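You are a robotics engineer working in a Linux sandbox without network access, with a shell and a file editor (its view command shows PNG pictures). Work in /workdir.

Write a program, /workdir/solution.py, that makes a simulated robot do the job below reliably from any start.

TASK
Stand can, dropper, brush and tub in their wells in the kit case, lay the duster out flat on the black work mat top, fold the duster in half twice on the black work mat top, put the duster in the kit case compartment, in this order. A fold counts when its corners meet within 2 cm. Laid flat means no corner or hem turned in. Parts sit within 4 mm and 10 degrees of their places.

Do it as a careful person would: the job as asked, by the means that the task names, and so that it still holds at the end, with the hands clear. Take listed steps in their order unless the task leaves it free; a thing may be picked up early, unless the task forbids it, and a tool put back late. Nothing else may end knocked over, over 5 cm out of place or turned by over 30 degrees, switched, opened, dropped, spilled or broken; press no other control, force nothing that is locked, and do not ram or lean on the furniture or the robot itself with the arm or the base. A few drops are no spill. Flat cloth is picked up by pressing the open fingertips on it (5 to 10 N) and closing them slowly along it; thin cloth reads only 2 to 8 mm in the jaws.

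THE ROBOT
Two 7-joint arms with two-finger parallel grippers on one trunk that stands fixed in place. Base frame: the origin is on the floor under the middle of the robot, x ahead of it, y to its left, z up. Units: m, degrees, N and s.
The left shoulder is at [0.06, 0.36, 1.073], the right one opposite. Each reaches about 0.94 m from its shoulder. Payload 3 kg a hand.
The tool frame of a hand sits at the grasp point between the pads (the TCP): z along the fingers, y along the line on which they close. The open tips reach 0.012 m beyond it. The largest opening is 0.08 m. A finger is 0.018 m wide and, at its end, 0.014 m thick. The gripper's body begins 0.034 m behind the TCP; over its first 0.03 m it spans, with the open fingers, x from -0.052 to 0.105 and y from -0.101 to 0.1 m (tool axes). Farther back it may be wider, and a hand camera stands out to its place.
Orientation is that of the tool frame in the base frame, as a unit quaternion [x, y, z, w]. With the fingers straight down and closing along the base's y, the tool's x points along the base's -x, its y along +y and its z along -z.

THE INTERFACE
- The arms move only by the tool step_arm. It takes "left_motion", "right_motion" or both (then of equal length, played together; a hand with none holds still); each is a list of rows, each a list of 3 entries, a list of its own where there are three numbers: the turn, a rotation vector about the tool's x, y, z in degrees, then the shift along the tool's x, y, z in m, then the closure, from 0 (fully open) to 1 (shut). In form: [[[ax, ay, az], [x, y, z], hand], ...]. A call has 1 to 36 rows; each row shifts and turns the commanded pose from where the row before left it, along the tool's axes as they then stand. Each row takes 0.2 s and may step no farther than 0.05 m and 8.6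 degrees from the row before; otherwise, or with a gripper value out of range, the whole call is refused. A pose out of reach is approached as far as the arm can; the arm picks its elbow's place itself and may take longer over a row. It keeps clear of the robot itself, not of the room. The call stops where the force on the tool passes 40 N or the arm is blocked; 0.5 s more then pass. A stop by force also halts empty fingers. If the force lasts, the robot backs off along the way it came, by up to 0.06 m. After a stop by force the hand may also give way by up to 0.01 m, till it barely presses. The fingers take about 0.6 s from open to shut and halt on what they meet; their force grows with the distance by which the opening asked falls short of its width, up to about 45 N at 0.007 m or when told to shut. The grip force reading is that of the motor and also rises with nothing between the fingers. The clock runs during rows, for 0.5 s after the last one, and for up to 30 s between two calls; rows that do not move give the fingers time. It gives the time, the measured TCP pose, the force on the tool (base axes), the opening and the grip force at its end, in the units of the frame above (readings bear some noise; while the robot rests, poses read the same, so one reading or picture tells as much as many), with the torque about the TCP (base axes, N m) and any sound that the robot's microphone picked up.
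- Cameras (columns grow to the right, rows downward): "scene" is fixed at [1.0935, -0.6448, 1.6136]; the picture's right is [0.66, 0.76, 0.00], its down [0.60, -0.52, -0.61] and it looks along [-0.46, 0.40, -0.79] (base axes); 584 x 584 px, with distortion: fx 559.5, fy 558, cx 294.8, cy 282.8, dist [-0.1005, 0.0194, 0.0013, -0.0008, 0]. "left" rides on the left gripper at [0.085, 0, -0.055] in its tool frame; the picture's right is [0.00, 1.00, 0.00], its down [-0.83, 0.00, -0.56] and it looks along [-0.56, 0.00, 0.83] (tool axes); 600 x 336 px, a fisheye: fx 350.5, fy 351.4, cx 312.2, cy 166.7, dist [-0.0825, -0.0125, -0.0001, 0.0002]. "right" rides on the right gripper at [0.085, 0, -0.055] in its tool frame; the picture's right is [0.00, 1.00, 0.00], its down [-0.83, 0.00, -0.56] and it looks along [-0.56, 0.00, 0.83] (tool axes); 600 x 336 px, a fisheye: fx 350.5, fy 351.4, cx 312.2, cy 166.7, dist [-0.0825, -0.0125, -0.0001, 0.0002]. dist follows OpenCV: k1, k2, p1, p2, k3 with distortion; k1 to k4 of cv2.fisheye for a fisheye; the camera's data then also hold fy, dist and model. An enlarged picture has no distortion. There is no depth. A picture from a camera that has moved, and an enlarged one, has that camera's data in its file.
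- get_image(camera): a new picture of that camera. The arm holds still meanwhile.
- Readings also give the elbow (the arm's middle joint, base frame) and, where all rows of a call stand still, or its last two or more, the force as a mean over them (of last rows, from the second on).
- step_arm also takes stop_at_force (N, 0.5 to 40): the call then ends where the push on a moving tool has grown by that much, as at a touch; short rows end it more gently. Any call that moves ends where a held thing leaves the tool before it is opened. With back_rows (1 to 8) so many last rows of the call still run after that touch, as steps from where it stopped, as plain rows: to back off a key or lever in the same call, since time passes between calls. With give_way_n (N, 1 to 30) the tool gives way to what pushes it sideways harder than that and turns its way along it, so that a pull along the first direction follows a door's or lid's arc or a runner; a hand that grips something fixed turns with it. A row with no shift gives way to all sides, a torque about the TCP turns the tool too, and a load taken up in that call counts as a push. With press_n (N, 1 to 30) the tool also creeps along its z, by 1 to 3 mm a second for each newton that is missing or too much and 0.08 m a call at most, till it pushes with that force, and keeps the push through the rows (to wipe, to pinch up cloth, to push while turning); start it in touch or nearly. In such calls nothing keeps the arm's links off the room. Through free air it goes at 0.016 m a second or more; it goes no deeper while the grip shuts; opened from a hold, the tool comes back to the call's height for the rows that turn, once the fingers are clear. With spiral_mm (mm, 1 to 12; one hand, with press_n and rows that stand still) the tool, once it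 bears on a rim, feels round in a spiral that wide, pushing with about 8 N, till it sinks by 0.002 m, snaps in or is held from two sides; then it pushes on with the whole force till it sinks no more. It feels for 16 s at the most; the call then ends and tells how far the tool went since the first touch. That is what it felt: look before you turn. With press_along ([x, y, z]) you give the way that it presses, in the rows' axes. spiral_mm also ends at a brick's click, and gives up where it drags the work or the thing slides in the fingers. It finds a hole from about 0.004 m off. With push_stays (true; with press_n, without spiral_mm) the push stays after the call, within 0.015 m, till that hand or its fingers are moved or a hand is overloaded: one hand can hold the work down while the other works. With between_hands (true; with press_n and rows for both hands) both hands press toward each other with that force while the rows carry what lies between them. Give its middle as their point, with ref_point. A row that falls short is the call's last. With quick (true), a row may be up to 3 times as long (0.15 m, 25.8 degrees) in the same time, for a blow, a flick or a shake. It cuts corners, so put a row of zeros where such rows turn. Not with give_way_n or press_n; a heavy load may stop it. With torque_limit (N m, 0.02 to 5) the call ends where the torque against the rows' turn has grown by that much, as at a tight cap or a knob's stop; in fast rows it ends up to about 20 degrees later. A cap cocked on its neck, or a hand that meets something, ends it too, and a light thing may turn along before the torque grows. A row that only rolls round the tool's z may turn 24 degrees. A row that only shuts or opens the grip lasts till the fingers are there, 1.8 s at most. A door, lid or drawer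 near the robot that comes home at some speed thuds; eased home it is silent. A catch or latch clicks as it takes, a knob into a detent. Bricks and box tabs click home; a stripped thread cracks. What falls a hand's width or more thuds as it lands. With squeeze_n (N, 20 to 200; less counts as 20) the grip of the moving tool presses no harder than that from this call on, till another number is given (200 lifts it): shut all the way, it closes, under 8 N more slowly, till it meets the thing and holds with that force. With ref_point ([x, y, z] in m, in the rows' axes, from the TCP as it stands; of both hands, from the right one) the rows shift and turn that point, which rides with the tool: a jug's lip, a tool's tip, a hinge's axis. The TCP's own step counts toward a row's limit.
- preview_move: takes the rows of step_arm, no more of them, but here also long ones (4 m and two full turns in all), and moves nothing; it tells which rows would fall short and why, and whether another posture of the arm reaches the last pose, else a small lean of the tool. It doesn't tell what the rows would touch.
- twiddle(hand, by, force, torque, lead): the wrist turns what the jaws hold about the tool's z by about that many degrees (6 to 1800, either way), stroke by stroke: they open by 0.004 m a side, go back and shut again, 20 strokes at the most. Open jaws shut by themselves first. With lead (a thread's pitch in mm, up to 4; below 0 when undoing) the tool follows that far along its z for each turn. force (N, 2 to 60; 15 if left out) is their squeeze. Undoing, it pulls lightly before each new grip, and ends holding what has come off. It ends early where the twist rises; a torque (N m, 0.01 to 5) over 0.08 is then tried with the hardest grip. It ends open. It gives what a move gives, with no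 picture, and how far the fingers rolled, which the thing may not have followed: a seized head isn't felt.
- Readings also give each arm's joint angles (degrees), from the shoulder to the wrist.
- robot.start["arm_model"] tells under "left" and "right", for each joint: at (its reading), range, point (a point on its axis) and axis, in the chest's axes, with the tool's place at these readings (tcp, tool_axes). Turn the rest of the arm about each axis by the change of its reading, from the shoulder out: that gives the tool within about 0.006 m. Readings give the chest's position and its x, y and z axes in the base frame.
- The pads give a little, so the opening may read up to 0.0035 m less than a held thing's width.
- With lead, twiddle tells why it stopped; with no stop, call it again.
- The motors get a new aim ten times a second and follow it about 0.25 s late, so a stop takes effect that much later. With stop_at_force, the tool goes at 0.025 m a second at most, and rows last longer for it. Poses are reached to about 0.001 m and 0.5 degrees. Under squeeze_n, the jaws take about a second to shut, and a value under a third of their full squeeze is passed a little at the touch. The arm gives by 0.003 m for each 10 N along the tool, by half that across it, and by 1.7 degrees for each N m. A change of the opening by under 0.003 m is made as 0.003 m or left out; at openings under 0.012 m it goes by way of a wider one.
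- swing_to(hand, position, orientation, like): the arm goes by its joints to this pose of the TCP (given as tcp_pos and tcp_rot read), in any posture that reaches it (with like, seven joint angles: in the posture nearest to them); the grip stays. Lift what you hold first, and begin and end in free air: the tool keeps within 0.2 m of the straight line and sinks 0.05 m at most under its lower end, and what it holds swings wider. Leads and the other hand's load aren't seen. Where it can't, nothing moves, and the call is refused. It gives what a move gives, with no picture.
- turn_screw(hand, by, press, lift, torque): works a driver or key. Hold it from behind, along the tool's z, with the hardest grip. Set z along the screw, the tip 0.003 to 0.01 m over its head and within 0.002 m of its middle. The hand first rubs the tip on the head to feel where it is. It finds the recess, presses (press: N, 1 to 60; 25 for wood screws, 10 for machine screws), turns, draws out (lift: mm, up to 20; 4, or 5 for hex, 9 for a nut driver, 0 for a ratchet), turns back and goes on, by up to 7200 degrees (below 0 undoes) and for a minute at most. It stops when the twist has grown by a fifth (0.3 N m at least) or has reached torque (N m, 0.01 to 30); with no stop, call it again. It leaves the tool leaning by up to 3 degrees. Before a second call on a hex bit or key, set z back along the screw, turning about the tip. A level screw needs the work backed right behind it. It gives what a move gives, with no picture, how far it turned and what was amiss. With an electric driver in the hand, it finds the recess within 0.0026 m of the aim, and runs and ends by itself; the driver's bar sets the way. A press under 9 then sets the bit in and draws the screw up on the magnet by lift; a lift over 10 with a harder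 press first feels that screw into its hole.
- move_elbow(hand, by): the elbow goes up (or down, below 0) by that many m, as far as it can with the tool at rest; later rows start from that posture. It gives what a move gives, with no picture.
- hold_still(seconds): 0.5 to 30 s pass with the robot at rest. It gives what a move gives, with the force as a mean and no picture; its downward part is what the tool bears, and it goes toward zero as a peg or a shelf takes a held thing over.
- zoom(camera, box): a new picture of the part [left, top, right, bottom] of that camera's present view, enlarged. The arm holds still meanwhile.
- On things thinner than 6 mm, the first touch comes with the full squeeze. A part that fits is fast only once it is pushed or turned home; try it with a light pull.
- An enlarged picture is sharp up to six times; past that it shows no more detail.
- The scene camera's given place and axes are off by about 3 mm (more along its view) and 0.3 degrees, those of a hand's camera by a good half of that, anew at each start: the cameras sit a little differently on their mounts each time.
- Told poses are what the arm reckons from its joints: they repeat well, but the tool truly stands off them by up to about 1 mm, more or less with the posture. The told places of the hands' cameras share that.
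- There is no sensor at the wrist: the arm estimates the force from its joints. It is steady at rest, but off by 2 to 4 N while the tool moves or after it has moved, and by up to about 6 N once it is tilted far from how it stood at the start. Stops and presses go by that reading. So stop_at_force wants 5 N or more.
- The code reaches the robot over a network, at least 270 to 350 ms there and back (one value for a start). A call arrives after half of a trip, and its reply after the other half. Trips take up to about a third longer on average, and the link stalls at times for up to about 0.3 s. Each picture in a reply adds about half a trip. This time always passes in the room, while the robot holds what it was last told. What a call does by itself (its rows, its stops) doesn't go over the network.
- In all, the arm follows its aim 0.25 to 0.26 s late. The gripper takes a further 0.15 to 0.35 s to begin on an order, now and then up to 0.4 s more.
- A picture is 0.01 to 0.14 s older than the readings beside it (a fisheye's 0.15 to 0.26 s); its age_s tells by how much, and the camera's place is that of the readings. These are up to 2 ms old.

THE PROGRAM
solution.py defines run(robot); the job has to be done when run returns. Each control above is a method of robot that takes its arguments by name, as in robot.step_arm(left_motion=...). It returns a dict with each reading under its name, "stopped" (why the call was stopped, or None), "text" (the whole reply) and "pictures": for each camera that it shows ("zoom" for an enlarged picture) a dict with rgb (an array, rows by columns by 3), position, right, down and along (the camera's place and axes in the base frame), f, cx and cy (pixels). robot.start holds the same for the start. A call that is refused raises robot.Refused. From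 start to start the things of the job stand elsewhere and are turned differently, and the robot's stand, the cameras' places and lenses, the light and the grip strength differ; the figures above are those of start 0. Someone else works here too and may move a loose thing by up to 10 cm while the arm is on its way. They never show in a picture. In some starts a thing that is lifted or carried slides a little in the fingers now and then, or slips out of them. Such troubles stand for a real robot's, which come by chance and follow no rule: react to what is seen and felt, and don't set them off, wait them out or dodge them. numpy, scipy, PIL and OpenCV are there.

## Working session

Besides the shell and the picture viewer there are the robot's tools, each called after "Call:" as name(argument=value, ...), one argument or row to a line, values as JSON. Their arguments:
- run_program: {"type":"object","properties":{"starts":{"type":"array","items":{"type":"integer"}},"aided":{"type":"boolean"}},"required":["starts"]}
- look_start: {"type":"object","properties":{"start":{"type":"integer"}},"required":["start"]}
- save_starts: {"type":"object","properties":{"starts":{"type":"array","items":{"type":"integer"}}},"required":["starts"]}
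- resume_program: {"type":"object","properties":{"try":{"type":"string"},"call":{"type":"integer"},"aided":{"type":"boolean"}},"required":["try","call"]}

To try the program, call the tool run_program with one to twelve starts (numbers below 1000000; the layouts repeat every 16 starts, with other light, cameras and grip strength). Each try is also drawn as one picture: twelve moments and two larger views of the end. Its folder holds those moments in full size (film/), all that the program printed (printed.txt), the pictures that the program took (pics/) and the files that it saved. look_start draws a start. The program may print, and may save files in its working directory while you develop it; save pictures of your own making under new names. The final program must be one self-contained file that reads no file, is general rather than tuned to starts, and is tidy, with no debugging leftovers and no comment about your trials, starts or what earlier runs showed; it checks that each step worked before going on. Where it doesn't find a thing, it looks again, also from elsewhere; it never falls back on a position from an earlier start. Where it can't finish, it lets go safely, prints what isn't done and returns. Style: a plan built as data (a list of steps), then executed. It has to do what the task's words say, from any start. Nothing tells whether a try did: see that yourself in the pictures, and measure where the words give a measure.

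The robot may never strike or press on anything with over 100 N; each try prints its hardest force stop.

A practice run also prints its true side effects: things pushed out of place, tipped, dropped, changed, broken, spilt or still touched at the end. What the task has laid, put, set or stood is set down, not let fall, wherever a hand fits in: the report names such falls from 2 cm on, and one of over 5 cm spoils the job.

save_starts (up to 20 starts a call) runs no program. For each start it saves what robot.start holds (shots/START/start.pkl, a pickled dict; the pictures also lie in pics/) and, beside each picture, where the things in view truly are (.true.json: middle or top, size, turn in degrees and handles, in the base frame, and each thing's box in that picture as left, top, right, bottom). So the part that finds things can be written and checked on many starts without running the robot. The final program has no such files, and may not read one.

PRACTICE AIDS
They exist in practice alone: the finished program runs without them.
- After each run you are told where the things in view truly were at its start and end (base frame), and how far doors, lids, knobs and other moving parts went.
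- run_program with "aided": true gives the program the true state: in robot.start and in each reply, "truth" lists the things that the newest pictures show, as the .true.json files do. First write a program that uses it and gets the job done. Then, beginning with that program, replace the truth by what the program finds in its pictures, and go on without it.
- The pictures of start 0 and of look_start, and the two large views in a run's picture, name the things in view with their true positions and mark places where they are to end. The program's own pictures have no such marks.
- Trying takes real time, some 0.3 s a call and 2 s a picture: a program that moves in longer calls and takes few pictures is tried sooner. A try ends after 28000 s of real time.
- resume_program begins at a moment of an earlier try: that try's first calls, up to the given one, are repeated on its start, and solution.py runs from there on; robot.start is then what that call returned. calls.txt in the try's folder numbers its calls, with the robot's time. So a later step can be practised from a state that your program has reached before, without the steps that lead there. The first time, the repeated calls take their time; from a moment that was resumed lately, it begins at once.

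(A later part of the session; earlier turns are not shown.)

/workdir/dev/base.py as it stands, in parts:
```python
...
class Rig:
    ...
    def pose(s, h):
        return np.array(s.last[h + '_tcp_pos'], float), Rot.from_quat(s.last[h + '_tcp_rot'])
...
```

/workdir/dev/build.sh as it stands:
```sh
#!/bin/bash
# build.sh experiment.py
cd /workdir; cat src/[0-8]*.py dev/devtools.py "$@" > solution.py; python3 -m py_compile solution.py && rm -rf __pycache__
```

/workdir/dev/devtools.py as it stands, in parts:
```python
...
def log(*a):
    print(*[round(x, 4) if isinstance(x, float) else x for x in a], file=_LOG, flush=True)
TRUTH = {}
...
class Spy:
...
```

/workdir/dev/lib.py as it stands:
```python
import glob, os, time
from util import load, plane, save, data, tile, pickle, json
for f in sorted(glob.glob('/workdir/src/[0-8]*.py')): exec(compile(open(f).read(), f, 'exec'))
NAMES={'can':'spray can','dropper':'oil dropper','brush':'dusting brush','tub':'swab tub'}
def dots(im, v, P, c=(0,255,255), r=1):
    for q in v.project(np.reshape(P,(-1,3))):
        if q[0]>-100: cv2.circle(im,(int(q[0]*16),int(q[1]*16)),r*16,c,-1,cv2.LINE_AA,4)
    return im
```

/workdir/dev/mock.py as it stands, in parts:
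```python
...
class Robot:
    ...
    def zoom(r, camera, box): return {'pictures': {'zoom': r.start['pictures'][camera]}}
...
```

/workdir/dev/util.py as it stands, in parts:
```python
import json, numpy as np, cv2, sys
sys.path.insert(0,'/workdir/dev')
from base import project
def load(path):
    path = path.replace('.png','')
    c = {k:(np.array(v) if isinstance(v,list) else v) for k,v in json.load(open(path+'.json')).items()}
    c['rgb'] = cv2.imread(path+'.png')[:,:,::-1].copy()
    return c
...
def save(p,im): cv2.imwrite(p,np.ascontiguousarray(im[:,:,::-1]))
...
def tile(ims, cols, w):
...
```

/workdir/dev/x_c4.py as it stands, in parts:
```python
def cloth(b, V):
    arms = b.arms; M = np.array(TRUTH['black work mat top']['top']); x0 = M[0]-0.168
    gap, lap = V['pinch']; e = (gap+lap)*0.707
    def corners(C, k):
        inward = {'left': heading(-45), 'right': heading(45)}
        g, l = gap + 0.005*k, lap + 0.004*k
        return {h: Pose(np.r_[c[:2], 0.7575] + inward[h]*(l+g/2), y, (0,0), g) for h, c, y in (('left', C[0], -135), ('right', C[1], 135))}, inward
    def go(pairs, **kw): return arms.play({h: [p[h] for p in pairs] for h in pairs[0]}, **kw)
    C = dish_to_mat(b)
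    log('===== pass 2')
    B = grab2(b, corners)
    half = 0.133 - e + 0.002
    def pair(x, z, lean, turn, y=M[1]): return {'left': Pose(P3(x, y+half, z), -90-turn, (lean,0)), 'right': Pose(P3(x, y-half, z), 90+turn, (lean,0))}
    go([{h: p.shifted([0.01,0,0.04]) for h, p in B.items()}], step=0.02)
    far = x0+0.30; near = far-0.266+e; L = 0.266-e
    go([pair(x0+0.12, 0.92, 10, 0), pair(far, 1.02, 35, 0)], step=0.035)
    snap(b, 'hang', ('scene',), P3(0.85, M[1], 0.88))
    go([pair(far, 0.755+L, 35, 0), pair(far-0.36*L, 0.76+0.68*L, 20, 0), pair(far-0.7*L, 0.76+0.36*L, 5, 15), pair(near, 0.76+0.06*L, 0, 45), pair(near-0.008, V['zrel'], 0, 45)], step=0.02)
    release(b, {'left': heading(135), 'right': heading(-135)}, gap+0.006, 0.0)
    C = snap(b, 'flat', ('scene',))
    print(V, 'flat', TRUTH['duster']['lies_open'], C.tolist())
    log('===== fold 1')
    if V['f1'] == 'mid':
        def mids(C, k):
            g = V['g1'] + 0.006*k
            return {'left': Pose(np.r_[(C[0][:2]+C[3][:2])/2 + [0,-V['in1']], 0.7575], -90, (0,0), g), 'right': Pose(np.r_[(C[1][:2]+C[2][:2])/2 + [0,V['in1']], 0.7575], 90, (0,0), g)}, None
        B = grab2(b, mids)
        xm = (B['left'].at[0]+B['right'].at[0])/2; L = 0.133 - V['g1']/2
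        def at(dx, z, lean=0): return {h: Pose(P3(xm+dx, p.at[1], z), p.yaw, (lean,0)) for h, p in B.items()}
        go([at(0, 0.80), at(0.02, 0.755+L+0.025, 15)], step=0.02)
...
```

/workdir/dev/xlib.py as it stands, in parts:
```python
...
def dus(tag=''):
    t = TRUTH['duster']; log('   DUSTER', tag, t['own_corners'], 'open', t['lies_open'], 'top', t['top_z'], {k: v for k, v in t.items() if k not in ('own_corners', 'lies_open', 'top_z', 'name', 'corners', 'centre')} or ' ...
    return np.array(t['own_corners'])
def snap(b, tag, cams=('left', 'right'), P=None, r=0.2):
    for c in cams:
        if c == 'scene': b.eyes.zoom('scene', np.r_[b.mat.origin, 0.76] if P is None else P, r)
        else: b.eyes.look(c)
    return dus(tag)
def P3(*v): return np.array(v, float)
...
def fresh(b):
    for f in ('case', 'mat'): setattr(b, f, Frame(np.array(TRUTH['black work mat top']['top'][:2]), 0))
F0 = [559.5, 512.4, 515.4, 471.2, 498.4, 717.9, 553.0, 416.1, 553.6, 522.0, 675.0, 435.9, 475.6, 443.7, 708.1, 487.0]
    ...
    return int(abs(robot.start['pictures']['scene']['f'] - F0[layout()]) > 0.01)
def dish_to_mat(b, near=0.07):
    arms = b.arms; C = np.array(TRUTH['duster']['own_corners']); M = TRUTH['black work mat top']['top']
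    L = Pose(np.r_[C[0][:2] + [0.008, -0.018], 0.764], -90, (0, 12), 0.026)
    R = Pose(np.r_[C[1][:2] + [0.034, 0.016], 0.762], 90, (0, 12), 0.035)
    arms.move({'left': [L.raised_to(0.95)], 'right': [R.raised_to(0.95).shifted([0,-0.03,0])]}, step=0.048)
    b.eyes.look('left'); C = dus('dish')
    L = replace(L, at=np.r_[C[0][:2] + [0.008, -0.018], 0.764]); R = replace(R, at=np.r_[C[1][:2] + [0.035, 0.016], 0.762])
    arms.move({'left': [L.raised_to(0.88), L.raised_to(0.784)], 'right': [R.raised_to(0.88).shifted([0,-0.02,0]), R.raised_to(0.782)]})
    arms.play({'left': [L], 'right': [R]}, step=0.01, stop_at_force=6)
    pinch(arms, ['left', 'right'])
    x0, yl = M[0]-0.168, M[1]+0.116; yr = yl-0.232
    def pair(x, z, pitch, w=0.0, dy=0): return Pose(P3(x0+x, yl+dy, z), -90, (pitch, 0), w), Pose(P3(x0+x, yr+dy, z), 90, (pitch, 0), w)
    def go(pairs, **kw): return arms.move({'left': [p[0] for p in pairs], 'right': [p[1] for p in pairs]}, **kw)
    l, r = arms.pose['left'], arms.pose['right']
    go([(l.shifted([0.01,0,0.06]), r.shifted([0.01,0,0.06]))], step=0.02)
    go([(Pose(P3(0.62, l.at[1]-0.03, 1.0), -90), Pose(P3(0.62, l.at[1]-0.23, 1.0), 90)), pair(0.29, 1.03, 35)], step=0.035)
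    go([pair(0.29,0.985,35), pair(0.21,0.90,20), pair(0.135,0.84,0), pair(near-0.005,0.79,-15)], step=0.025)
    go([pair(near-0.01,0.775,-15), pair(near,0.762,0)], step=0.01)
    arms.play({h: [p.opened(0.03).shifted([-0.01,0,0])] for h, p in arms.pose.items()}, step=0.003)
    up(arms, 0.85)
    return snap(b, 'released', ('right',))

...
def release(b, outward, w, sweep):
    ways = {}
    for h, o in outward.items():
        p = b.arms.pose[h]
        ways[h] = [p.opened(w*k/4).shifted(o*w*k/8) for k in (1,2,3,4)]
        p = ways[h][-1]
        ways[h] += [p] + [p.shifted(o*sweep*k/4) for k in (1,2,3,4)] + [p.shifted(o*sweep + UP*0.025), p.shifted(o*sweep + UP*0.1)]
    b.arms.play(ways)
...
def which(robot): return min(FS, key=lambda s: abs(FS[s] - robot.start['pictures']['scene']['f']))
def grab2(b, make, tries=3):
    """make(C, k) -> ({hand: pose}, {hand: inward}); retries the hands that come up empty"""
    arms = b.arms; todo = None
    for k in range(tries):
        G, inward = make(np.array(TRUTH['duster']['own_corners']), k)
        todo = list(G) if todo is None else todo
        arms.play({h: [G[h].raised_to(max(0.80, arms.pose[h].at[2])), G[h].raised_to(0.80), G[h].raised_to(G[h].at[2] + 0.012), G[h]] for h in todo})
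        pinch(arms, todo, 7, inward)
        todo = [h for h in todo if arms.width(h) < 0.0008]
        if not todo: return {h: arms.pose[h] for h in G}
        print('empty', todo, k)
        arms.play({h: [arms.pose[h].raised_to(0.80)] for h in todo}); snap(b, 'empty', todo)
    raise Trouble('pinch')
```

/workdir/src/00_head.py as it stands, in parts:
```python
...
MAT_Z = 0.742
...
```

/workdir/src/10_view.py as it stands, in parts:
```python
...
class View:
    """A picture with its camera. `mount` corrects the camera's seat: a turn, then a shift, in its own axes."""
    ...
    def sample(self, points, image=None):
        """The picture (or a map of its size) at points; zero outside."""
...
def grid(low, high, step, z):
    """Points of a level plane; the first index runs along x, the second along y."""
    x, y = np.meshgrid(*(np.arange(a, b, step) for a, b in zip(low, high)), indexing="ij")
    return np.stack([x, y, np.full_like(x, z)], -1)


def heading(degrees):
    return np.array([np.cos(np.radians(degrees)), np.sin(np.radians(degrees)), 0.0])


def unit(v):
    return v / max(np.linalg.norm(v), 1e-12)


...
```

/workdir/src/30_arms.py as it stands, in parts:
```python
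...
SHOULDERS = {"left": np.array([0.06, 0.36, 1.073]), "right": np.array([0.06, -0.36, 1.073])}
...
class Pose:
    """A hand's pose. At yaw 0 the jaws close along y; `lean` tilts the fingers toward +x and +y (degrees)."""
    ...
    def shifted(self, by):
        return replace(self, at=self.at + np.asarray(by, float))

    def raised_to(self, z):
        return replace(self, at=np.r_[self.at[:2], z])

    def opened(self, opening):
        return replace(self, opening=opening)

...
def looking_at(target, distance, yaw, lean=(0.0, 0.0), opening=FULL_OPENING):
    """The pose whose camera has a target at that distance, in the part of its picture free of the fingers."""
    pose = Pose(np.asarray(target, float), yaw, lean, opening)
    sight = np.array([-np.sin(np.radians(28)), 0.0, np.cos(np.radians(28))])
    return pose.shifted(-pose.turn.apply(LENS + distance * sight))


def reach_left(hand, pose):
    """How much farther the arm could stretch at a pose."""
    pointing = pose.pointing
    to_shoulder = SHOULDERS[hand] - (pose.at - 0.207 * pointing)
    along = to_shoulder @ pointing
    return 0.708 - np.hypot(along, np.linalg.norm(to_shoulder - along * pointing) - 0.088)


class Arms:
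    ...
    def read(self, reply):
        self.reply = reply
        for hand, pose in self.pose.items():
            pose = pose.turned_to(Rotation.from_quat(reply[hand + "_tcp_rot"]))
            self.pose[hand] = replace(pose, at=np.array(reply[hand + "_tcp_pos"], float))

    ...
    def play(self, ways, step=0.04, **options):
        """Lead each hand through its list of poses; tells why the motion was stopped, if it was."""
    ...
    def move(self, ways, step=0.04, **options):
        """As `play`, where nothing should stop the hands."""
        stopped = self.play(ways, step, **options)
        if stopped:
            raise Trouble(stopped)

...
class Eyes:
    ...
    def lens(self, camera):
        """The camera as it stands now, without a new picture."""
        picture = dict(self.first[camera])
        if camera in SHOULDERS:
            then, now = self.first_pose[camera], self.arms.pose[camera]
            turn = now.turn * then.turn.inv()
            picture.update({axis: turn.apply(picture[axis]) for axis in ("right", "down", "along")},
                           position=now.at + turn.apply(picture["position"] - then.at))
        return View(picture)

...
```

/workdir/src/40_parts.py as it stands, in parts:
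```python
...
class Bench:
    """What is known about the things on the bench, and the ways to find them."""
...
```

View /tmp/m.png

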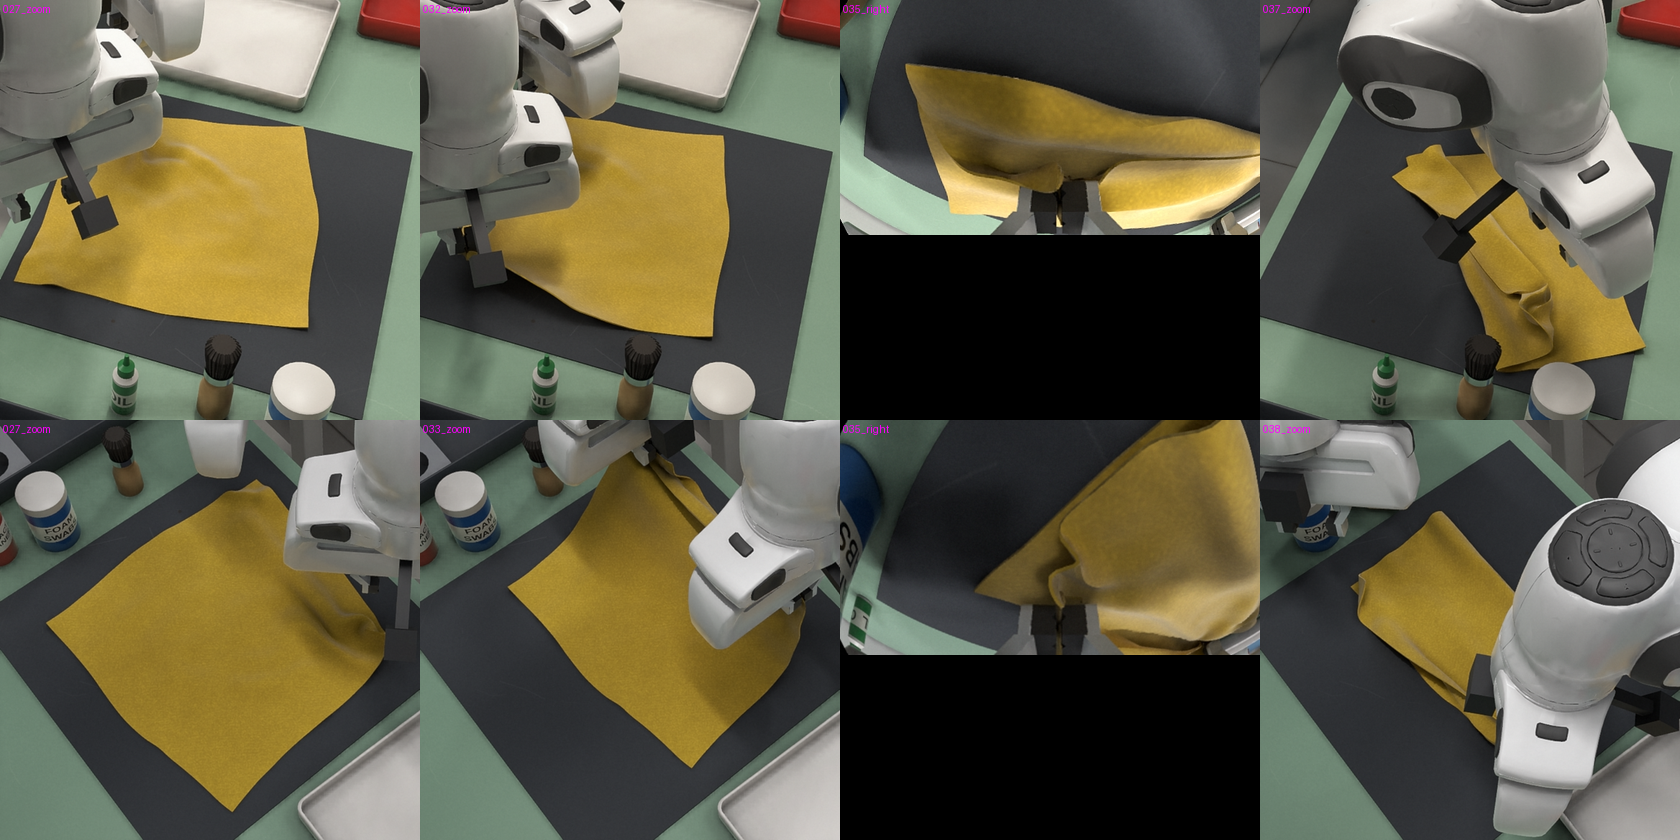

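```bash
cd /workdir; python3 - <<'E'
s = open('dev/xlib.py').read()
s = s.replace("def dish_to_mat(b, near=0.07):", "def dish_to_mat(b, near=0.07, away=False):")
s = s.replace("""    go([(Pose(P3(0.62, l.at[1]-0.03, 1.0), -90), Pose(P3(0.62, l.at[1]-0.23, 1.0), 90)), pair(0.29, 1.03, 35)], step=0.035)
""", """    if away:
        go([(Pose(P3(0.62, l.at[1]-0.03, 1.02), -90), Pose(P3(0.62, l.at[1]-0.23, 1.02), 90)), pair(0.01, 1.03, 0)], step=0.035)
        go([pair(0.02,0.995,0), pair(0.11,0.91,10), pair(0.19,0.845,25), pair(0.25,0.795,30)], step=0.025)
        arms.play({h: [p.opened(0.04), p.opened(0.04), p.opened(0.04).shifted([0.0,0,0.08])] for h, p in arms.pose.items()})
        return top(b, 'released')
    go([(Pose(P3(0.62, l.at[1]-0.03, 1.0), -90), Pose(P3(0.62, l.at[1]-0.23, 1.0), 90)), pair(0.29, 1.03, 35)], step=0.035)
""")
s += '''
def top(b, tag, P=None):
    P = np.r_[b.mat.origin, MAT_Z] if P is None else P
    arms = b.arms; R = looking_at(P, 0.48, 0)
    arms.play({'left': [arms.pose['left'].raised_to(max(0.9, arms.pose['left'].at[2])), Pose(P3(0.55, 0.2, 0.98), -90, opening=0.03)], 'right': [arms.pose['right'].raised_to(max(0.9, arms.pose['right'].at[2])), R]}, step=0.048)
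    b.eyes.zoom('right', P, 0.2)
    C = dus(tag); log('   sides', np.linalg.norm(C - np.roll(C, -1, 0), axis=1))
    return C
def by_place(C):
    """corners ordered near-left, near-right, far-right, far-left"""
    return np.array([C[np.argmax(C[:, :2] @ d)] for d in ((-1,1), (-1,-1), (1,-1), (1,1))])
'''
s = s.replace("G, inward = make(np.array(TRUTH['duster']['own_corners']), k)", "G, inward = make(by_place(np.array(TRUTH['duster']['own_corners'])), k)")
s = s.replace("G[h].raised_to(max(0.80, arms.pose[h].at[2]))", "G[h].raised_to(max(0.80, min(0.93, arms.pose[h].at[2])))")
open('dev/xlib.py', 'w').write(s)
E
cat > dev/x_c5.py <<'E'
def go(b, pairs, **kw): return b.arms.play({h: [p[h] for p in pairs] for h in pairs[0]}, **kw)
def spread(b, V):
    arms = b.arms; M = np.array(TRUTH['black work mat top']['top']); x0 = M[0]-0.168
    gap, lap = V['pinch']; e = (gap+lap)*0.707
    def corners(C, k):
        inward = {'left': heading(-45), 'right': heading(45)}
        g, l = gap + 0.005*k, lap + 0.004*k
        return {h: Pose(np.r_[c[:2], 0.7575] + inward[h]*(l+g/2), y, (0,0), g) for h, c, y in (('left', C[0], -135), ('right', C[1], 135))}, inward
    log('===== pass 2')
    B = grab2(b, corners)
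    half = 0.133 - e + V['wide']
    def pair(x, z, lean, turn, y=M[1]): return {'left': Pose(P3(x, y+half, z), -90-turn, (lean,0)), 'right': Pose(P3(x, y-half, z), 90+turn, (lean,0))}
    go(b, [{h: p.shifted([0.01,0,0.04]) for h, p in B.items()}], step=0.02)
    far = x0+0.31; near = far-0.266+e; L = 0.266-e; t = V['turn']
    go(b, [pair(x0+0.12, 0.92, 10, t), pair(far, 1.03, 35, t)], step=0.035)
    snap(b, 'hang', ('scene',), P3(0.85, M[1], 0.88))
    go(b, [pair(far, 0.755+L, 35, t), pair(far-0.4*L, 0.76+0.7*L, 20, t), pair(far-0.74*L, 0.76+0.38*L, 5, max(t,15)), pair(near-0.005, 0.76+0.06*L, 0, 45), pair(near-0.012, 0.759, 0, 45)], step=0.02)
    release(b, {'left': heading(135), 'right': heading(-135)}, gap+0.006, 0.0)
    C = top(b, 'flat')
    print('flat', TRUTH['duster']['lies_open'], np.linalg.norm(C - np.roll(C, -1, 0), axis=1).round(3))
def fold1(b, V):
    log('===== fold 1')
    def mids(C, k):
        g = V['g1'] + 0.006*k
        return {'left': Pose(np.r_[(C[0][:2]+C[3][:2])/2 + [0,-V['in1']], 0.7575], -90, (0,0), g), 'right': Pose(np.r_[(C[1][:2]+C[2][:2])/2 + [0,V['in1']], 0.7575], 90, (0,0), g)}, None
    B = grab2(b, mids)
    xm = (B['left'].at[0]+B['right'].at[0])/2; L = 0.133 - V['g1']/2; xe = b.mat.origin[0] + 0.05
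    def at(x, z, lean=0): return {h: Pose(P3(x, p.at[1] + (0.002 if h == 'left' else -0.002), z), p.yaw, (lean,0)) for h, p in B.items()}
    go(b, [at(xm, 0.80), at(xm, 0.755+L+0.03, 15), at(xe+0.03, 0.755+L+0.03, 25)], step=0.02)
    go(b, [at(xe+0.01, 0.755+L, 20), at(xe-0.35*L, 0.76+0.68*L, 15), at(xe-0.7*L, 0.76+0.36*L, 15), at(xe-L-0.005, 0.77, 15), at(xe-L-0.012, 0.761, 15)], step=0.015)
    release(b, {'left': heading(180), 'right': heading(180)}, 0.03, 0)
    C = top(b, 'fold1')
    print('fold1', (C[0]-C[3]).round(3), (C[1]-C[2]).round(3), TRUTH['duster']['lies_open'])
VAR = {4: dict(pinch=(0.03,0.010), wide=0.003, turn=0, g1=0.034, in1=0.012),
       8: dict(pinch=(0.03,0.010), wide=0.008, turn=45, g1=0.034, in1=0.02),
       20: dict(pinch=(0.034,0.010), wide=0.008, turn=0, g1=0.04, in1=0.012),
       24: dict(pinch=(0.034,0.010), wide=0.003, turn=25, g1=0.04, in1=0.03)}
def run(robot):
    b = Bench(Spy(robot)); V = VAR[which(robot)]
    try:
        fresh(b); dish_to_mat(b, away=True); spread(b, V); fold1(b, V)
    except Exception as e:
        log(traceback.format_exc()); print('FAIL', repr(e))
E
cat > dev/tops.py <<'E'
"""tops.py out cols size run... : rectified views of the mat from all hand-camera zooms of the runs"""
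import sys, glob; sys.path.insert(0,'/workdir/dev')
from lib import *
out, cols, size = sys.argv[1], int(sys.argv[2]), int(sys.argv[3]); ims=[]
for r in sys.argv[4:]:
    for f in sorted(glob.glob(f'/workdir/runs/{r}/pics/*_zoom.png')) if not r.endswith('png') else [r]:
        c = load(f)
        if c['position'][2] > 1.45 or c['position'][2] < 1.05: continue
        v = View(c); mid = v.origin + v.axes[:,2]*(v.origin[2]-0.743)/-v.axes[2,2]
        P = grid(mid[:2]-0.19, mid[:2]+0.19, 0.38/size, 0.744)[::-1, ::-1]
        im = np.ascontiguousarray(v.sample(P).astype(np.uint8)); cv2.putText(im, f.split('/')[-3]+' '+f.split('/')[-1][:3], (4,14), 0, 0.45, (255,0,255)); ims.append(im)
save(out, tile(ims, cols, size))
E
bash dev/build.sh dev/xlib.py dev/x_c5.py; python3 dev/mock.py 4
```

```text
flat 0.54 [0.184 0.21  0.18  0.192]
fold1 [-0.192  0.009  0.001] [-0.21   0.007  0.   ] 0.54
```

Call:
run_program(
  starts=[4,8,20,24],
  aided=true,
)

```text
start 4: the program ran to its end; ended at 84 s after 36 calls; force stops 0; side effects: none; picture: runs/015_start4/film.png
truly, at the start (base frame, m): spray can middle [0.896, -0.428, 0.794], turned 105.0 degrees; oil dropper middle [0.709, -0.367, 0.777], turned 77.0 degrees; dusting brush middle [0.78, -0.343, 0.785], turned 126.0 degrees; swab tub middle [0.847, -0.353, 0.779], turned 93.0 degrees; duster middle [0.672, 0.145, 0.756], its own corners [[0.592, 0.24, 0.746], [0.564, 0.058, 0.745], [0.774, 0.051, 0.745], [0.784, 0.231, 0.745]], 54% lying open; black work mat top top [0.73, -0.145, 0.742], turned -90.0 degrees; kit case compartment top [0.675, -0.517, 0.744], turned -90.0 degrees; kit case middle [0.71, -0.517, 0.757], turned -90.0 degrees; rag dish middle [0.674, 0.145, 0.751], turned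 -92.0 degrees; new battery middle [0.62, 0.288, 0.771], turned -82.0 degrees; thick lens middle [0.718, 0.36, 0.85], turned -90.0 degrees; reflector cup middle [0.718, 0.36, 0.833], turned -90.0 degrees; lantern head middle [0.718, 0.36, 0.825], turned -90.0 degrees; light puck middle [0.718, 0.36, 0.826], turned -90.0 degrees
truly, at the end (base frame, m): spray can middle [0.896, -0.428, 0.794], turned 105.0 degrees; oil dropper middle [0.709, -0.367, 0.777], turned 77.0 degrees; dusting brush middle [0.78, -0.343, 0.785], turned 126.0 degrees; swab tub middle [0.847, -0.353, 0.779], turned 93.0 degrees; duster middle [0.885, -0.101, 0.753], its own corners [[0.904, 0.041, 0.741], [0.905, -0.228, 0.743], [0.864, -0.215, 0.745], [0.847, 0.013, 0.757]], 29% lying open; black work mat top top [0.73, -0.145, 0.742], turned -90.0 degrees; kit case compartment top [0.675, -0.517, 0.744], turned -90.0 degrees; new battery middle [0.62, 0.288, 0.771], turned -82.0 degrees; rag dish middle [0.631, 0.144, 0.751], turned -93.0 degrees; thick lens middle [0.718, 0.36, 0.85], turned -90.0 degrees; reflector cup middle [0.718, 0.36, 0.833], turned -90.0 degrees; lantern head middle [0.718, 0.36, 0.825], turned -90.0 degrees; light puck middle [0.718, 0.36, 0.826], turned -90.0 degrees; lantern body middle [0.718, 0.36, 0.769], turned -90.0 degrees; scrap tray middle [0.862, 0.26, 0.755], turned -90.0 degrees
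empty ['right'] 0
flat 0.29 [0.269 0.043 0.229 0.065]
empty ['left', 'right'] 0
fold1 [ 0.057  0.028 -0.016] [ 0.041 -0.013 -0.002] 0.29

start 8: the program ran to its end; ended at 92 s after 36 calls; force stops 0; side effects: none; picture: runs/015_start8/film.png
truly, at the start (base frame, m): spray can middle [0.843, -0.365, 0.794], turned -91.0 degrees; oil dropper middle [0.934, -0.328, 0.777], turned 92.0 degrees; dusting brush middle [0.694, -0.348, 0.785], turned 26.0 degrees; swab tub middle [0.785, -0.347, 0.779], turned -89.0 degrees; duster middle [0.676, 0.14, 0.756], its own corners [[0.595, 0.234, 0.746], [0.568, 0.053, 0.745], [0.778, 0.045, 0.745], [0.787, 0.226, 0.745]], 54% lying open; black work mat top top [0.73, -0.145, 0.742], turned -90.0 degrees; kit case compartment top [0.675, -0.517, 0.744], turned -90.0 degrees; rag dish middle [0.678, 0.139, 0.751], turned -92.0 degrees; new battery middle [0.62, 0.288, 0.771], turned -82.0 degrees; thick lens middle [0.718, 0.36, 0.85], turned -90.0 degrees; lantern head middle [0.718, 0.36, 0.825], turned -90.0 degrees; lantern body middle [0.718, 0.36, 0.769], turned -90.0 degrees
truly, at the end (base frame, m): spray can middle [0.843, -0.365, 0.794], turned -91.0 degrees; oil dropper middle [0.934, -0.328, 0.777], turned 92.0 degrees; dusting brush middle [0.694, -0.348, 0.785], turned 26.0 degrees; swab tub middle [0.785, -0.347, 0.779], turned -89.0 degrees; duster middle [0.892, -0.221, 0.753], its own corners [[0.913, -0.064, 0.741], [0.916, -0.33, 0.741], [0.853, -0.349, 0.741], [0.849, -0.121, 0.744]], 34% lying open; black work mat top top [0.73, -0.145, 0.742], turned -90.0 degrees; kit case compartment top [0.675, -0.517, 0.744], turned -90.0 degrees; new battery middle [0.62,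 0.288, 0.771], turned -82.0 degrees; thick lens middle [0.718, 0.36, 0.85], turned -90.0 degrees; rag dish middle [0.678, 0.139, 0.751], turned -92.0 degrees; reflector cup middle [0.718, 0.36, 0.833], turned -90.0 degrees; lantern head middle [0.718, 0.36, 0.825], turned -90.0 degrees; lantern body middle [0.718, 0.36, 0.769], turned -90.0 degrees; scrap tray middle [0.862, 0.26, 0.755], turned -90.0 degrees
empty ['right'] 0
flat 0.34 [0.266 0.066 0.228 0.086]
empty ['left', 'right'] 0
fold1 [ 0.064  0.057 -0.003] [0.063 0.019 0.   ] 0.34

start 20: the program ran to its end; ended at 89 s after 36 calls; force stops 0; side effects: none; picture: runs/015_start20/film.png
truly, at the start (base frame, m): spray can middle [0.896, -0.428, 0.794], turned 105.0 degrees; oil dropper middle [0.709, -0.367, 0.777], turned 77.0 degrees; dusting brush middle [0.78, -0.343, 0.785], turned 126.0 degrees; swab tub middle [0.847, -0.353, 0.779], turned 93.0 degrees; duster middle [0.672, 0.145, 0.756], its own corners [[0.592, 0.24, 0.746], [0.564, 0.058, 0.745], [0.774, 0.051, 0.745], [0.784, 0.231, 0.745]], 54% lying open; black work mat top top [0.73, -0.145, 0.742], turned -90.0 degrees; kit case compartment top [0.675, -0.517, 0.744], turned -90.0 degrees; rag dish middle [0.674, 0.145, 0.751], turned -92.0 degrees; new battery middle [0.62, 0.288, 0.771], turned -82.0 degrees; sponge middle [0.2, -0.67, 0.776]
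truly, at the end (base frame, m): spray can middle [0.896, -0.428, 0.794], turned 105.0 degrees; oil dropper middle [0.709, -0.367, 0.777], turned 77.0 degrees; dusting brush middle [0.78, -0.343, 0.785], turned 126.0 degrees; swab tub middle [0.847, -0.353, 0.779], turned 93.0 degrees; duster middle [0.871, -0.222, 0.755], its own corners [[0.888, -0.081, 0.744], [0.904, -0.341, 0.741], [0.809, -0.292, 0.743], [0.857, -0.141, 0.755]], 27% lying open; black work mat top top [0.73, -0.145, 0.742], turned -90.0 degrees; kit case compartment top [0.675, -0.517, 0.744], turned -90.0 degrees; new battery middle [0.62, 0.288, 0.771], turned -82.0 degrees; thick lens middle [0.718, 0.36, 0.85], turned -90.0 degrees; rag dish middle [0.674, 0.145, 0.751], turned -93.0 degrees; reflector cup middle [0.718, 0.36, 0.833], turned -90.0 degrees; lantern head middle [0.718, 0.36, 0.825], turned -90.0 degrees; lantern body middle [0.718, 0.36, 0.769], turned -90.0 degrees; scrap tray middle [0.862, 0.26, 0.755], turned -90.0 degrees
empty ['right'] 0
flat 0.27 [0.261 0.107 0.159 0.068]
empty ['left', 'right'] 0
fold1 [ 0.031  0.06  -0.011] [ 0.095 -0.049 -0.002] 0.27

start 24: the program ran to its end; ended at 91 s after 36 calls; force stops 0; side effects: none; picture: runs/015_start24/film.png
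truly, at the start (base frame, m): spray can middle [0.843, -0.365, 0.794], turned -91.0 degrees; oil dropper middle [0.934, -0.328, 0.777], turned 92.0 degrees; dusting brush middle [0.694, -0.348, 0.785], turned 26.0 degrees; swab tub middle [0.785, -0.347, 0.779], turned -89.0 degrees; duster middle [0.676, 0.14, 0.756], its own corners [[0.595, 0.234, 0.746], [0.568, 0.053, 0.745], [0.778, 0.045, 0.745], [0.787, 0.226, 0.745]], 54% lying open; black work mat top top [0.73, -0.145, 0.742], turned -90.0 degrees; kit case compartment top [0.675, -0.517, 0.744], turned -90.0 degrees; rag dish middle [0.678, 0.139, 0.751], turned -92.0 degrees; thick lens middle [0.718, 0.36, 0.85], turned -90.0 degrees; reflector cup middle [0.718, 0.36, 0.833], turned -90.0 degrees; new battery middle [0.62, 0.288, 0.771], turned -82.0 degrees; lantern head middle [0.718, 0.36, 0.825], turned -90.0 degrees; kit case middle [0.71, -0.517, 0.757], turned -90.0 degrees; lantern body middle [0.718, 0.36, 0.769], turned -90.0 degrees; scrap tray middle [0.862, 0.26, 0.755], turned -90.0 degrees
truly, at the end (base frame, m): spray can middle [0.843, -0.365, 0.794], turned -91.0 degrees; oil dropper middle [0.934, -0.328, 0.777], turned 92.0 degrees; dusting brush middle [0.694, -0.348, 0.785], turned 26.0 degrees; swab tub middle [0.785, -0.347, 0.779], turned -89.0 degrees; duster middle [0.895, -0.193, 0.752], its own corners [[0.912, -0.047, 0.742], [0.91, -0.311, 0.741], [0.844, -0.286, 0.762], [0.849, -0.087, 0.745]], 30% lying open; black work mat top top [0.73, -0.145, 0.742], turned -90.0 degrees; kit case compartment top [0.675, -0.517, 0.744], turned -90.0 degrees; new battery middle [0.62, 0.288, 0.771], turned -82.0 degrees; thick lens middle [0.718, 0.36, 0.85], turned -90.0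 degrees; rag dish middle [0.678, 0.14, 0.751], turned -92.0 degrees; reflector cup middle [0.718, 0.36, 0.833], turned -90.0 degrees; lantern head middle [0.718, 0.36, 0.825], turned -90.0 degrees; lantern body middle [0.718, 0.36, 0.769], turned -90.0 degrees; scrap tray middle [0.862, 0.26, 0.755], turned -90.0 degrees
empty ['right'] 0
flat 0.3 [0.264 0.074 0.2   0.075]
empty ['left', 'right'] 0
fold1 [ 0.063  0.04  -0.003] [ 0.066 -0.025 -0.021] 0.3
```

```bash
cd /workdir; python3 dev/tops.py /tmp/m.png 6 300 015_start4 015_start8 015_start20 015_start24; cut -c1-220 runs/015_start8/log.txt | head -32
```

```text
#1 t=3.3 real=4 l13,r13   | l [0.6029, 0.216, 0.9502] F[-0.9, 0.0, 2.3] w0.0257 g0.0 | r [0.6023, 0.0395, 0.9496] F[0.0, -2.2, 0.5] w0.035 g0.0
#2 get_image camera=left
   DUSTER dish [[0.595, 0.234, 0.746], [0.568, 0.053, 0.745], [0.778, 0.045, 0.745], [0.787, 0.226, 0.745]] open 0.54 top 0.79 
#3 t=5.6 real=10 l5,r5   | l [0.6035, 0.2152, 0.7842] F[-0.5, 1.2, 1.2] w0.0257 g0.0 | r [0.6036, 0.0692, 0.7836] F[-0.6, 0.2, 1.9] w0.035 g0.2
#4 t=7.3 real=20 l3,r3,stop_at_force=6   | l [0.6023, 0.2166, 0.7635] F[0.8, -0.7, 0.8] w0.0257 g0.1 | r [0.603, 0.0688, 0.7614] F[0.3, 0.0, 0.7] w0.035 g0.0
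#5 t=17.3 real=75 l12,r12,press_n=7   | l [0.6031, 0.218, 0.7596] F[0.2, -0.6, 6.6] w0.0035 g17.9 | r [0.6036, 0.0703, 0.7594] F[0.3, -1.4, 7.5] w0.0022 g35.6
#6 t=19.0 real=86 l4,r4   | l [0.6126, 0.2177, 0.8158] F[0.4, 0.7, 1.0] w0.0035 g18.6 | r [0.613, 0.0692, 0.8154] F[0.9, -0.5, 1.0] w0.0022 g35.5
#7 t=22.8 real=107 l15,r15   | l [0.5731, -0.0283, 1.0309] F[-0.5, 1.6, 0.7] w0.0035 g18.3 | r [0.5703, -0.2611, 1.0291] F[-0.3, -0.1, 0.2] w0.0022 g35.8
#8 t=27.0 real=130 l16,r16   | l [0.8122, -0.0295, 0.7942] F[-0.8, -0.9, 1.4] w0.0035 g18.5 | r [0.8134, -0.2633, 0.7951] F[0.6, 0.1, 0.4] w0.0022 g35.5
#9 t=29.2 real=137 l4,r4   | l [0.8125, -0.0288, 0.8754] F[-0.8, -0.3, -0.3] w0.0405 g0.0 | r [0.8133, -0.2632, 0.8755] F[-0.7, -0.9, 1.1] w0.0403 g0.2
#10 t=32.9 real=142 l14,r14   | l [0.5483, 0.1989, 0.9783] F[0.1, -0.6, 0.7] w0.0315 g0.0 | r [0.5886, -0.1441, 1.109] F[1.4, -1.0, 0.7] w0.08 g0.1
#11 zoom camera=right,box=[166, 0, 459, 293]
   DUSTER released [[0.81, -0.02, 0.748], [0.804, -0.288, 0.745], [0.634, -0.276, 0.743], [0.652, -0.011, 0.743]] open 0.83 top 0.759 
   sides [0.2681 0.1704 0.2656 0.1583]
===== pass 2
#12 t=39.8 real=155 l25,r25   | l [0.6692, -0.0277, 0.7567] F[-0.5, -2.4, -0.8] w0.0275 g0.0 | r [0.6518, -0.2575, 0.758] F[1.2, -1.0, -0.1] w0.03 g0.1
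#13 t=42.7 real=166 l10,r10,press_n=7   | l [0.6802, -0.0388, 0.7561] F[-0.9, 1.8, 7.4] w0.002 g43.6 | r [0.6621, -0.2474, 0.756] F[-1.6, -2.1, 8.2] w0.0 g33.9
#14 t=44.1 real=171 r2   | r [0.6619, -0.2467, 0.7964] F[0.7, -1.1, 0.6] w0.0 g33.6
#15 get_image camera=right
   DUSTER empty [[0.808, -0.019, 0.748], [0.802, -0.286, 0.745], [0.639, -0.268, 0.743], [0.674, -0.032, 0.742]] open 0.79 top 0.759 
#16 t=46.1 real=180 r4   | r [0.6612, -0.2465, 0.7572] F[-0.1, -1.0, 0.6] w0.035 g0.2
#17 t=49.4 real=193 r12,press_n=7   | r [0.6741, -0.2339, 0.7557] F[-0.9, -3.4, 8.6] w0.002 g40.1
#18 t=50.8 real=199 l3,r3   | l [0.6897, -0.0387, 0.7913] F[0.1, 2.3, 0.7] w0.002 g44.9 | r [0.6832, -0.2341, 0.7923] F[0.6, -1.1, 0.3] w0.002 g40.4
#19 t=54.3 real=216 l11,r11   | l [0.8597, -0.0381, 1.0263] F[-2.1, -10.2, 2.3] w0.002 g43.9 | r [0.8716, -0.2514, 1.0309] F[-0.8, 9.4, 0.0] w0.002 g40.5
    extra {'left hand out of reach, approached as far as the arm can': 'row 11 (row 11: the arm is stretched; short by 0.011 m and 1.0 degrees)'}
#20 zoom camera=scene,box=[328, 160, 565, 397]
   DUSTER hang [[0.903, -0.022, 0.807], [0.887, -0.282, 0.8], [0.892, -0.253, 1.006], [0.868, -0.033, 1.006]] open 0.18 top 1.028 
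#21 t=56.0 real=226 l21,r21   | l [0.8655, -0.0361, 1.0009] F[-0.6, -17.8, 1.3] w0.002 g44.3 | r [0.8717, -0.2528, 0.9944] F[-0.6, 17.1, 1.9] w0.002 g41.3
    extra {'left hand out of reach, approached as far as the arm can': 'row 2 (row 2: the arm is stretched; short by 0.009 m and 0.0 degrees)'}
#22 t=59.3 real=236 l12,r12   | l [0.8569, -0.0154, 1.0981] F[1.3, -0.4, -0.5] w0.0362 g0.0 | r [0.8599, -0.2767, 1.0921] F[0.6, -0.4, -0.1] w0.0362 g0.0
#23 t=64.4 real=242 l20,r20   | l [0.5499, 0.199, 0.981] F[-0.4, 1.0, -0.9] w0.0302 g0.0 | r [0.5891, -0.1454, 1.1113] F[0.7, -1.0, 0.3] w0.08 g0.1
#24 zoom camera=right,box=[166, 0, 458, 291]
```

View /tmp/m.png

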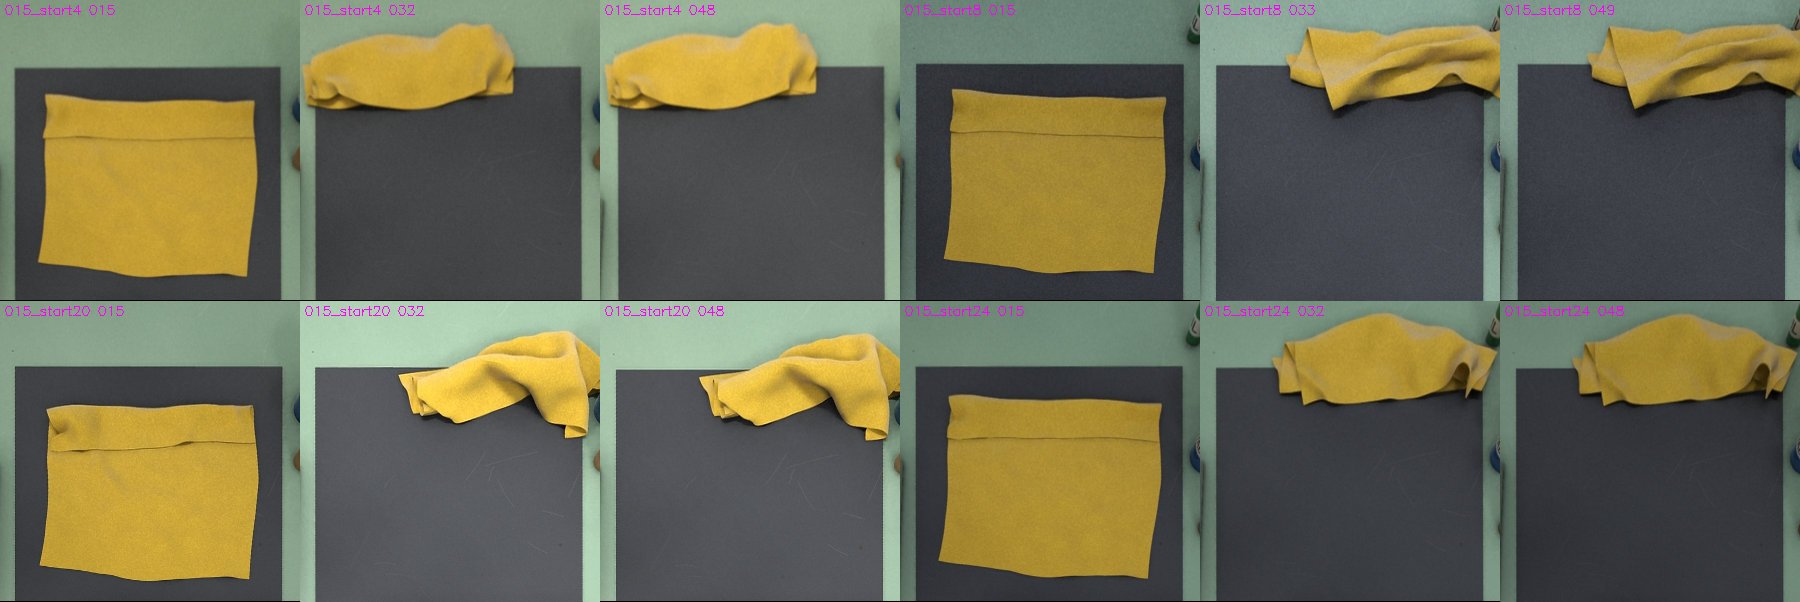

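```bash
cd /workdir; cat >> dev/xlib.py <<'E'
def reachable(hand, pose, margin=0.012):
    """lean the fingers away from the shoulder, about their tips, till the pose is in reach"""
    tip = pose.at + 0.012*pose.pointing; away = unit((tip - SHOULDERS[hand])[:2])
    for extra in range(0, 80, 2):
        p = replace(pose, lean=np.add(pose.lean, extra*away)); p = replace(p, at=tip - 0.012*p.pointing)
        if reach_left(hand, p) >= margin: break
    return p
E
python3 - <<'E'
s = open('/workdir/dev/x_c5.py').read()
s = s.replace("def go(b, pairs, **kw): return b.arms.play({h: [p[h] for p in pairs] for h in pairs[0]}, **kw)", "def go(b, pairs, **kw): return b.arms.move({h: [reachable(h, p[h]) for p in pairs] for h in pairs[0]}, **kw)")
s = s.replace("""        g, l = gap + 0.005*k, lap + 0.004*k
        return {h: Pose(np.r_[c[:2], 0.7575] + inward[h]*(l+g/2), y, (0,0), g) for h, c, y in (('left', C[0], -135), ('right', C[1], 135))}, inward""",
"""        return {h: Pose(np.r_[c[:2], 0.7575] + inward[h]*(l+0.003*k+(g+0.005*k)/2), y, (0,0), g+0.005*k) for h, c, y, (g, l) in (('left', C[0], -135, V['pinch']), ('right', C[1], 135, V['pinchr']))}, inward""")
s = s.replace("half = 0.133 - e + V['wide']", "half = np.linalg.norm(B['left'].at - B['right'].at)/2 + V['wide']")
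s = s.replace("far = x0+0.31;", "far = x0+0.305;")
s = s.replace("gap+0.006, 0.0)", "V['pinchr'][0]+0.004, 0.0)")
s = s[:s.index('VAR = ')] + '''VAR = {4: dict(pinch=(0.03,0.010), pinchr=(0.035,0.014), wide=0.002, turn=0, g1=0.034, in1=0.012),
       8: dict(pinch=(0.03,0.010), pinchr=(0.04,0.010), wide=0.002, turn=45, g1=0.034, in1=0.02),
       20: dict(pinch=(0.038,0.012), pinchr=(0.038,0.012), wide=0.002, turn=0, g1=0.04, in1=0.012),
       24: dict(pinch=(0.034,0.016), pinchr=(0.034,0.018), wide=0.002, turn=25, g1=0.04, in1=0.03)}
''' + s[s.index('def run('):]
open('/workdir/dev/x_c5.py','w').write(s)
E
bash dev/build.sh dev/xlib.py dev/x_c5.py; python3 dev/mock.py 4
```

```text
flat 0.54 [0.184 0.21  0.18  0.192]
fold1 [-0.192  0.009  0.001] [-0.21   0.007  0.   ] 0.54
```

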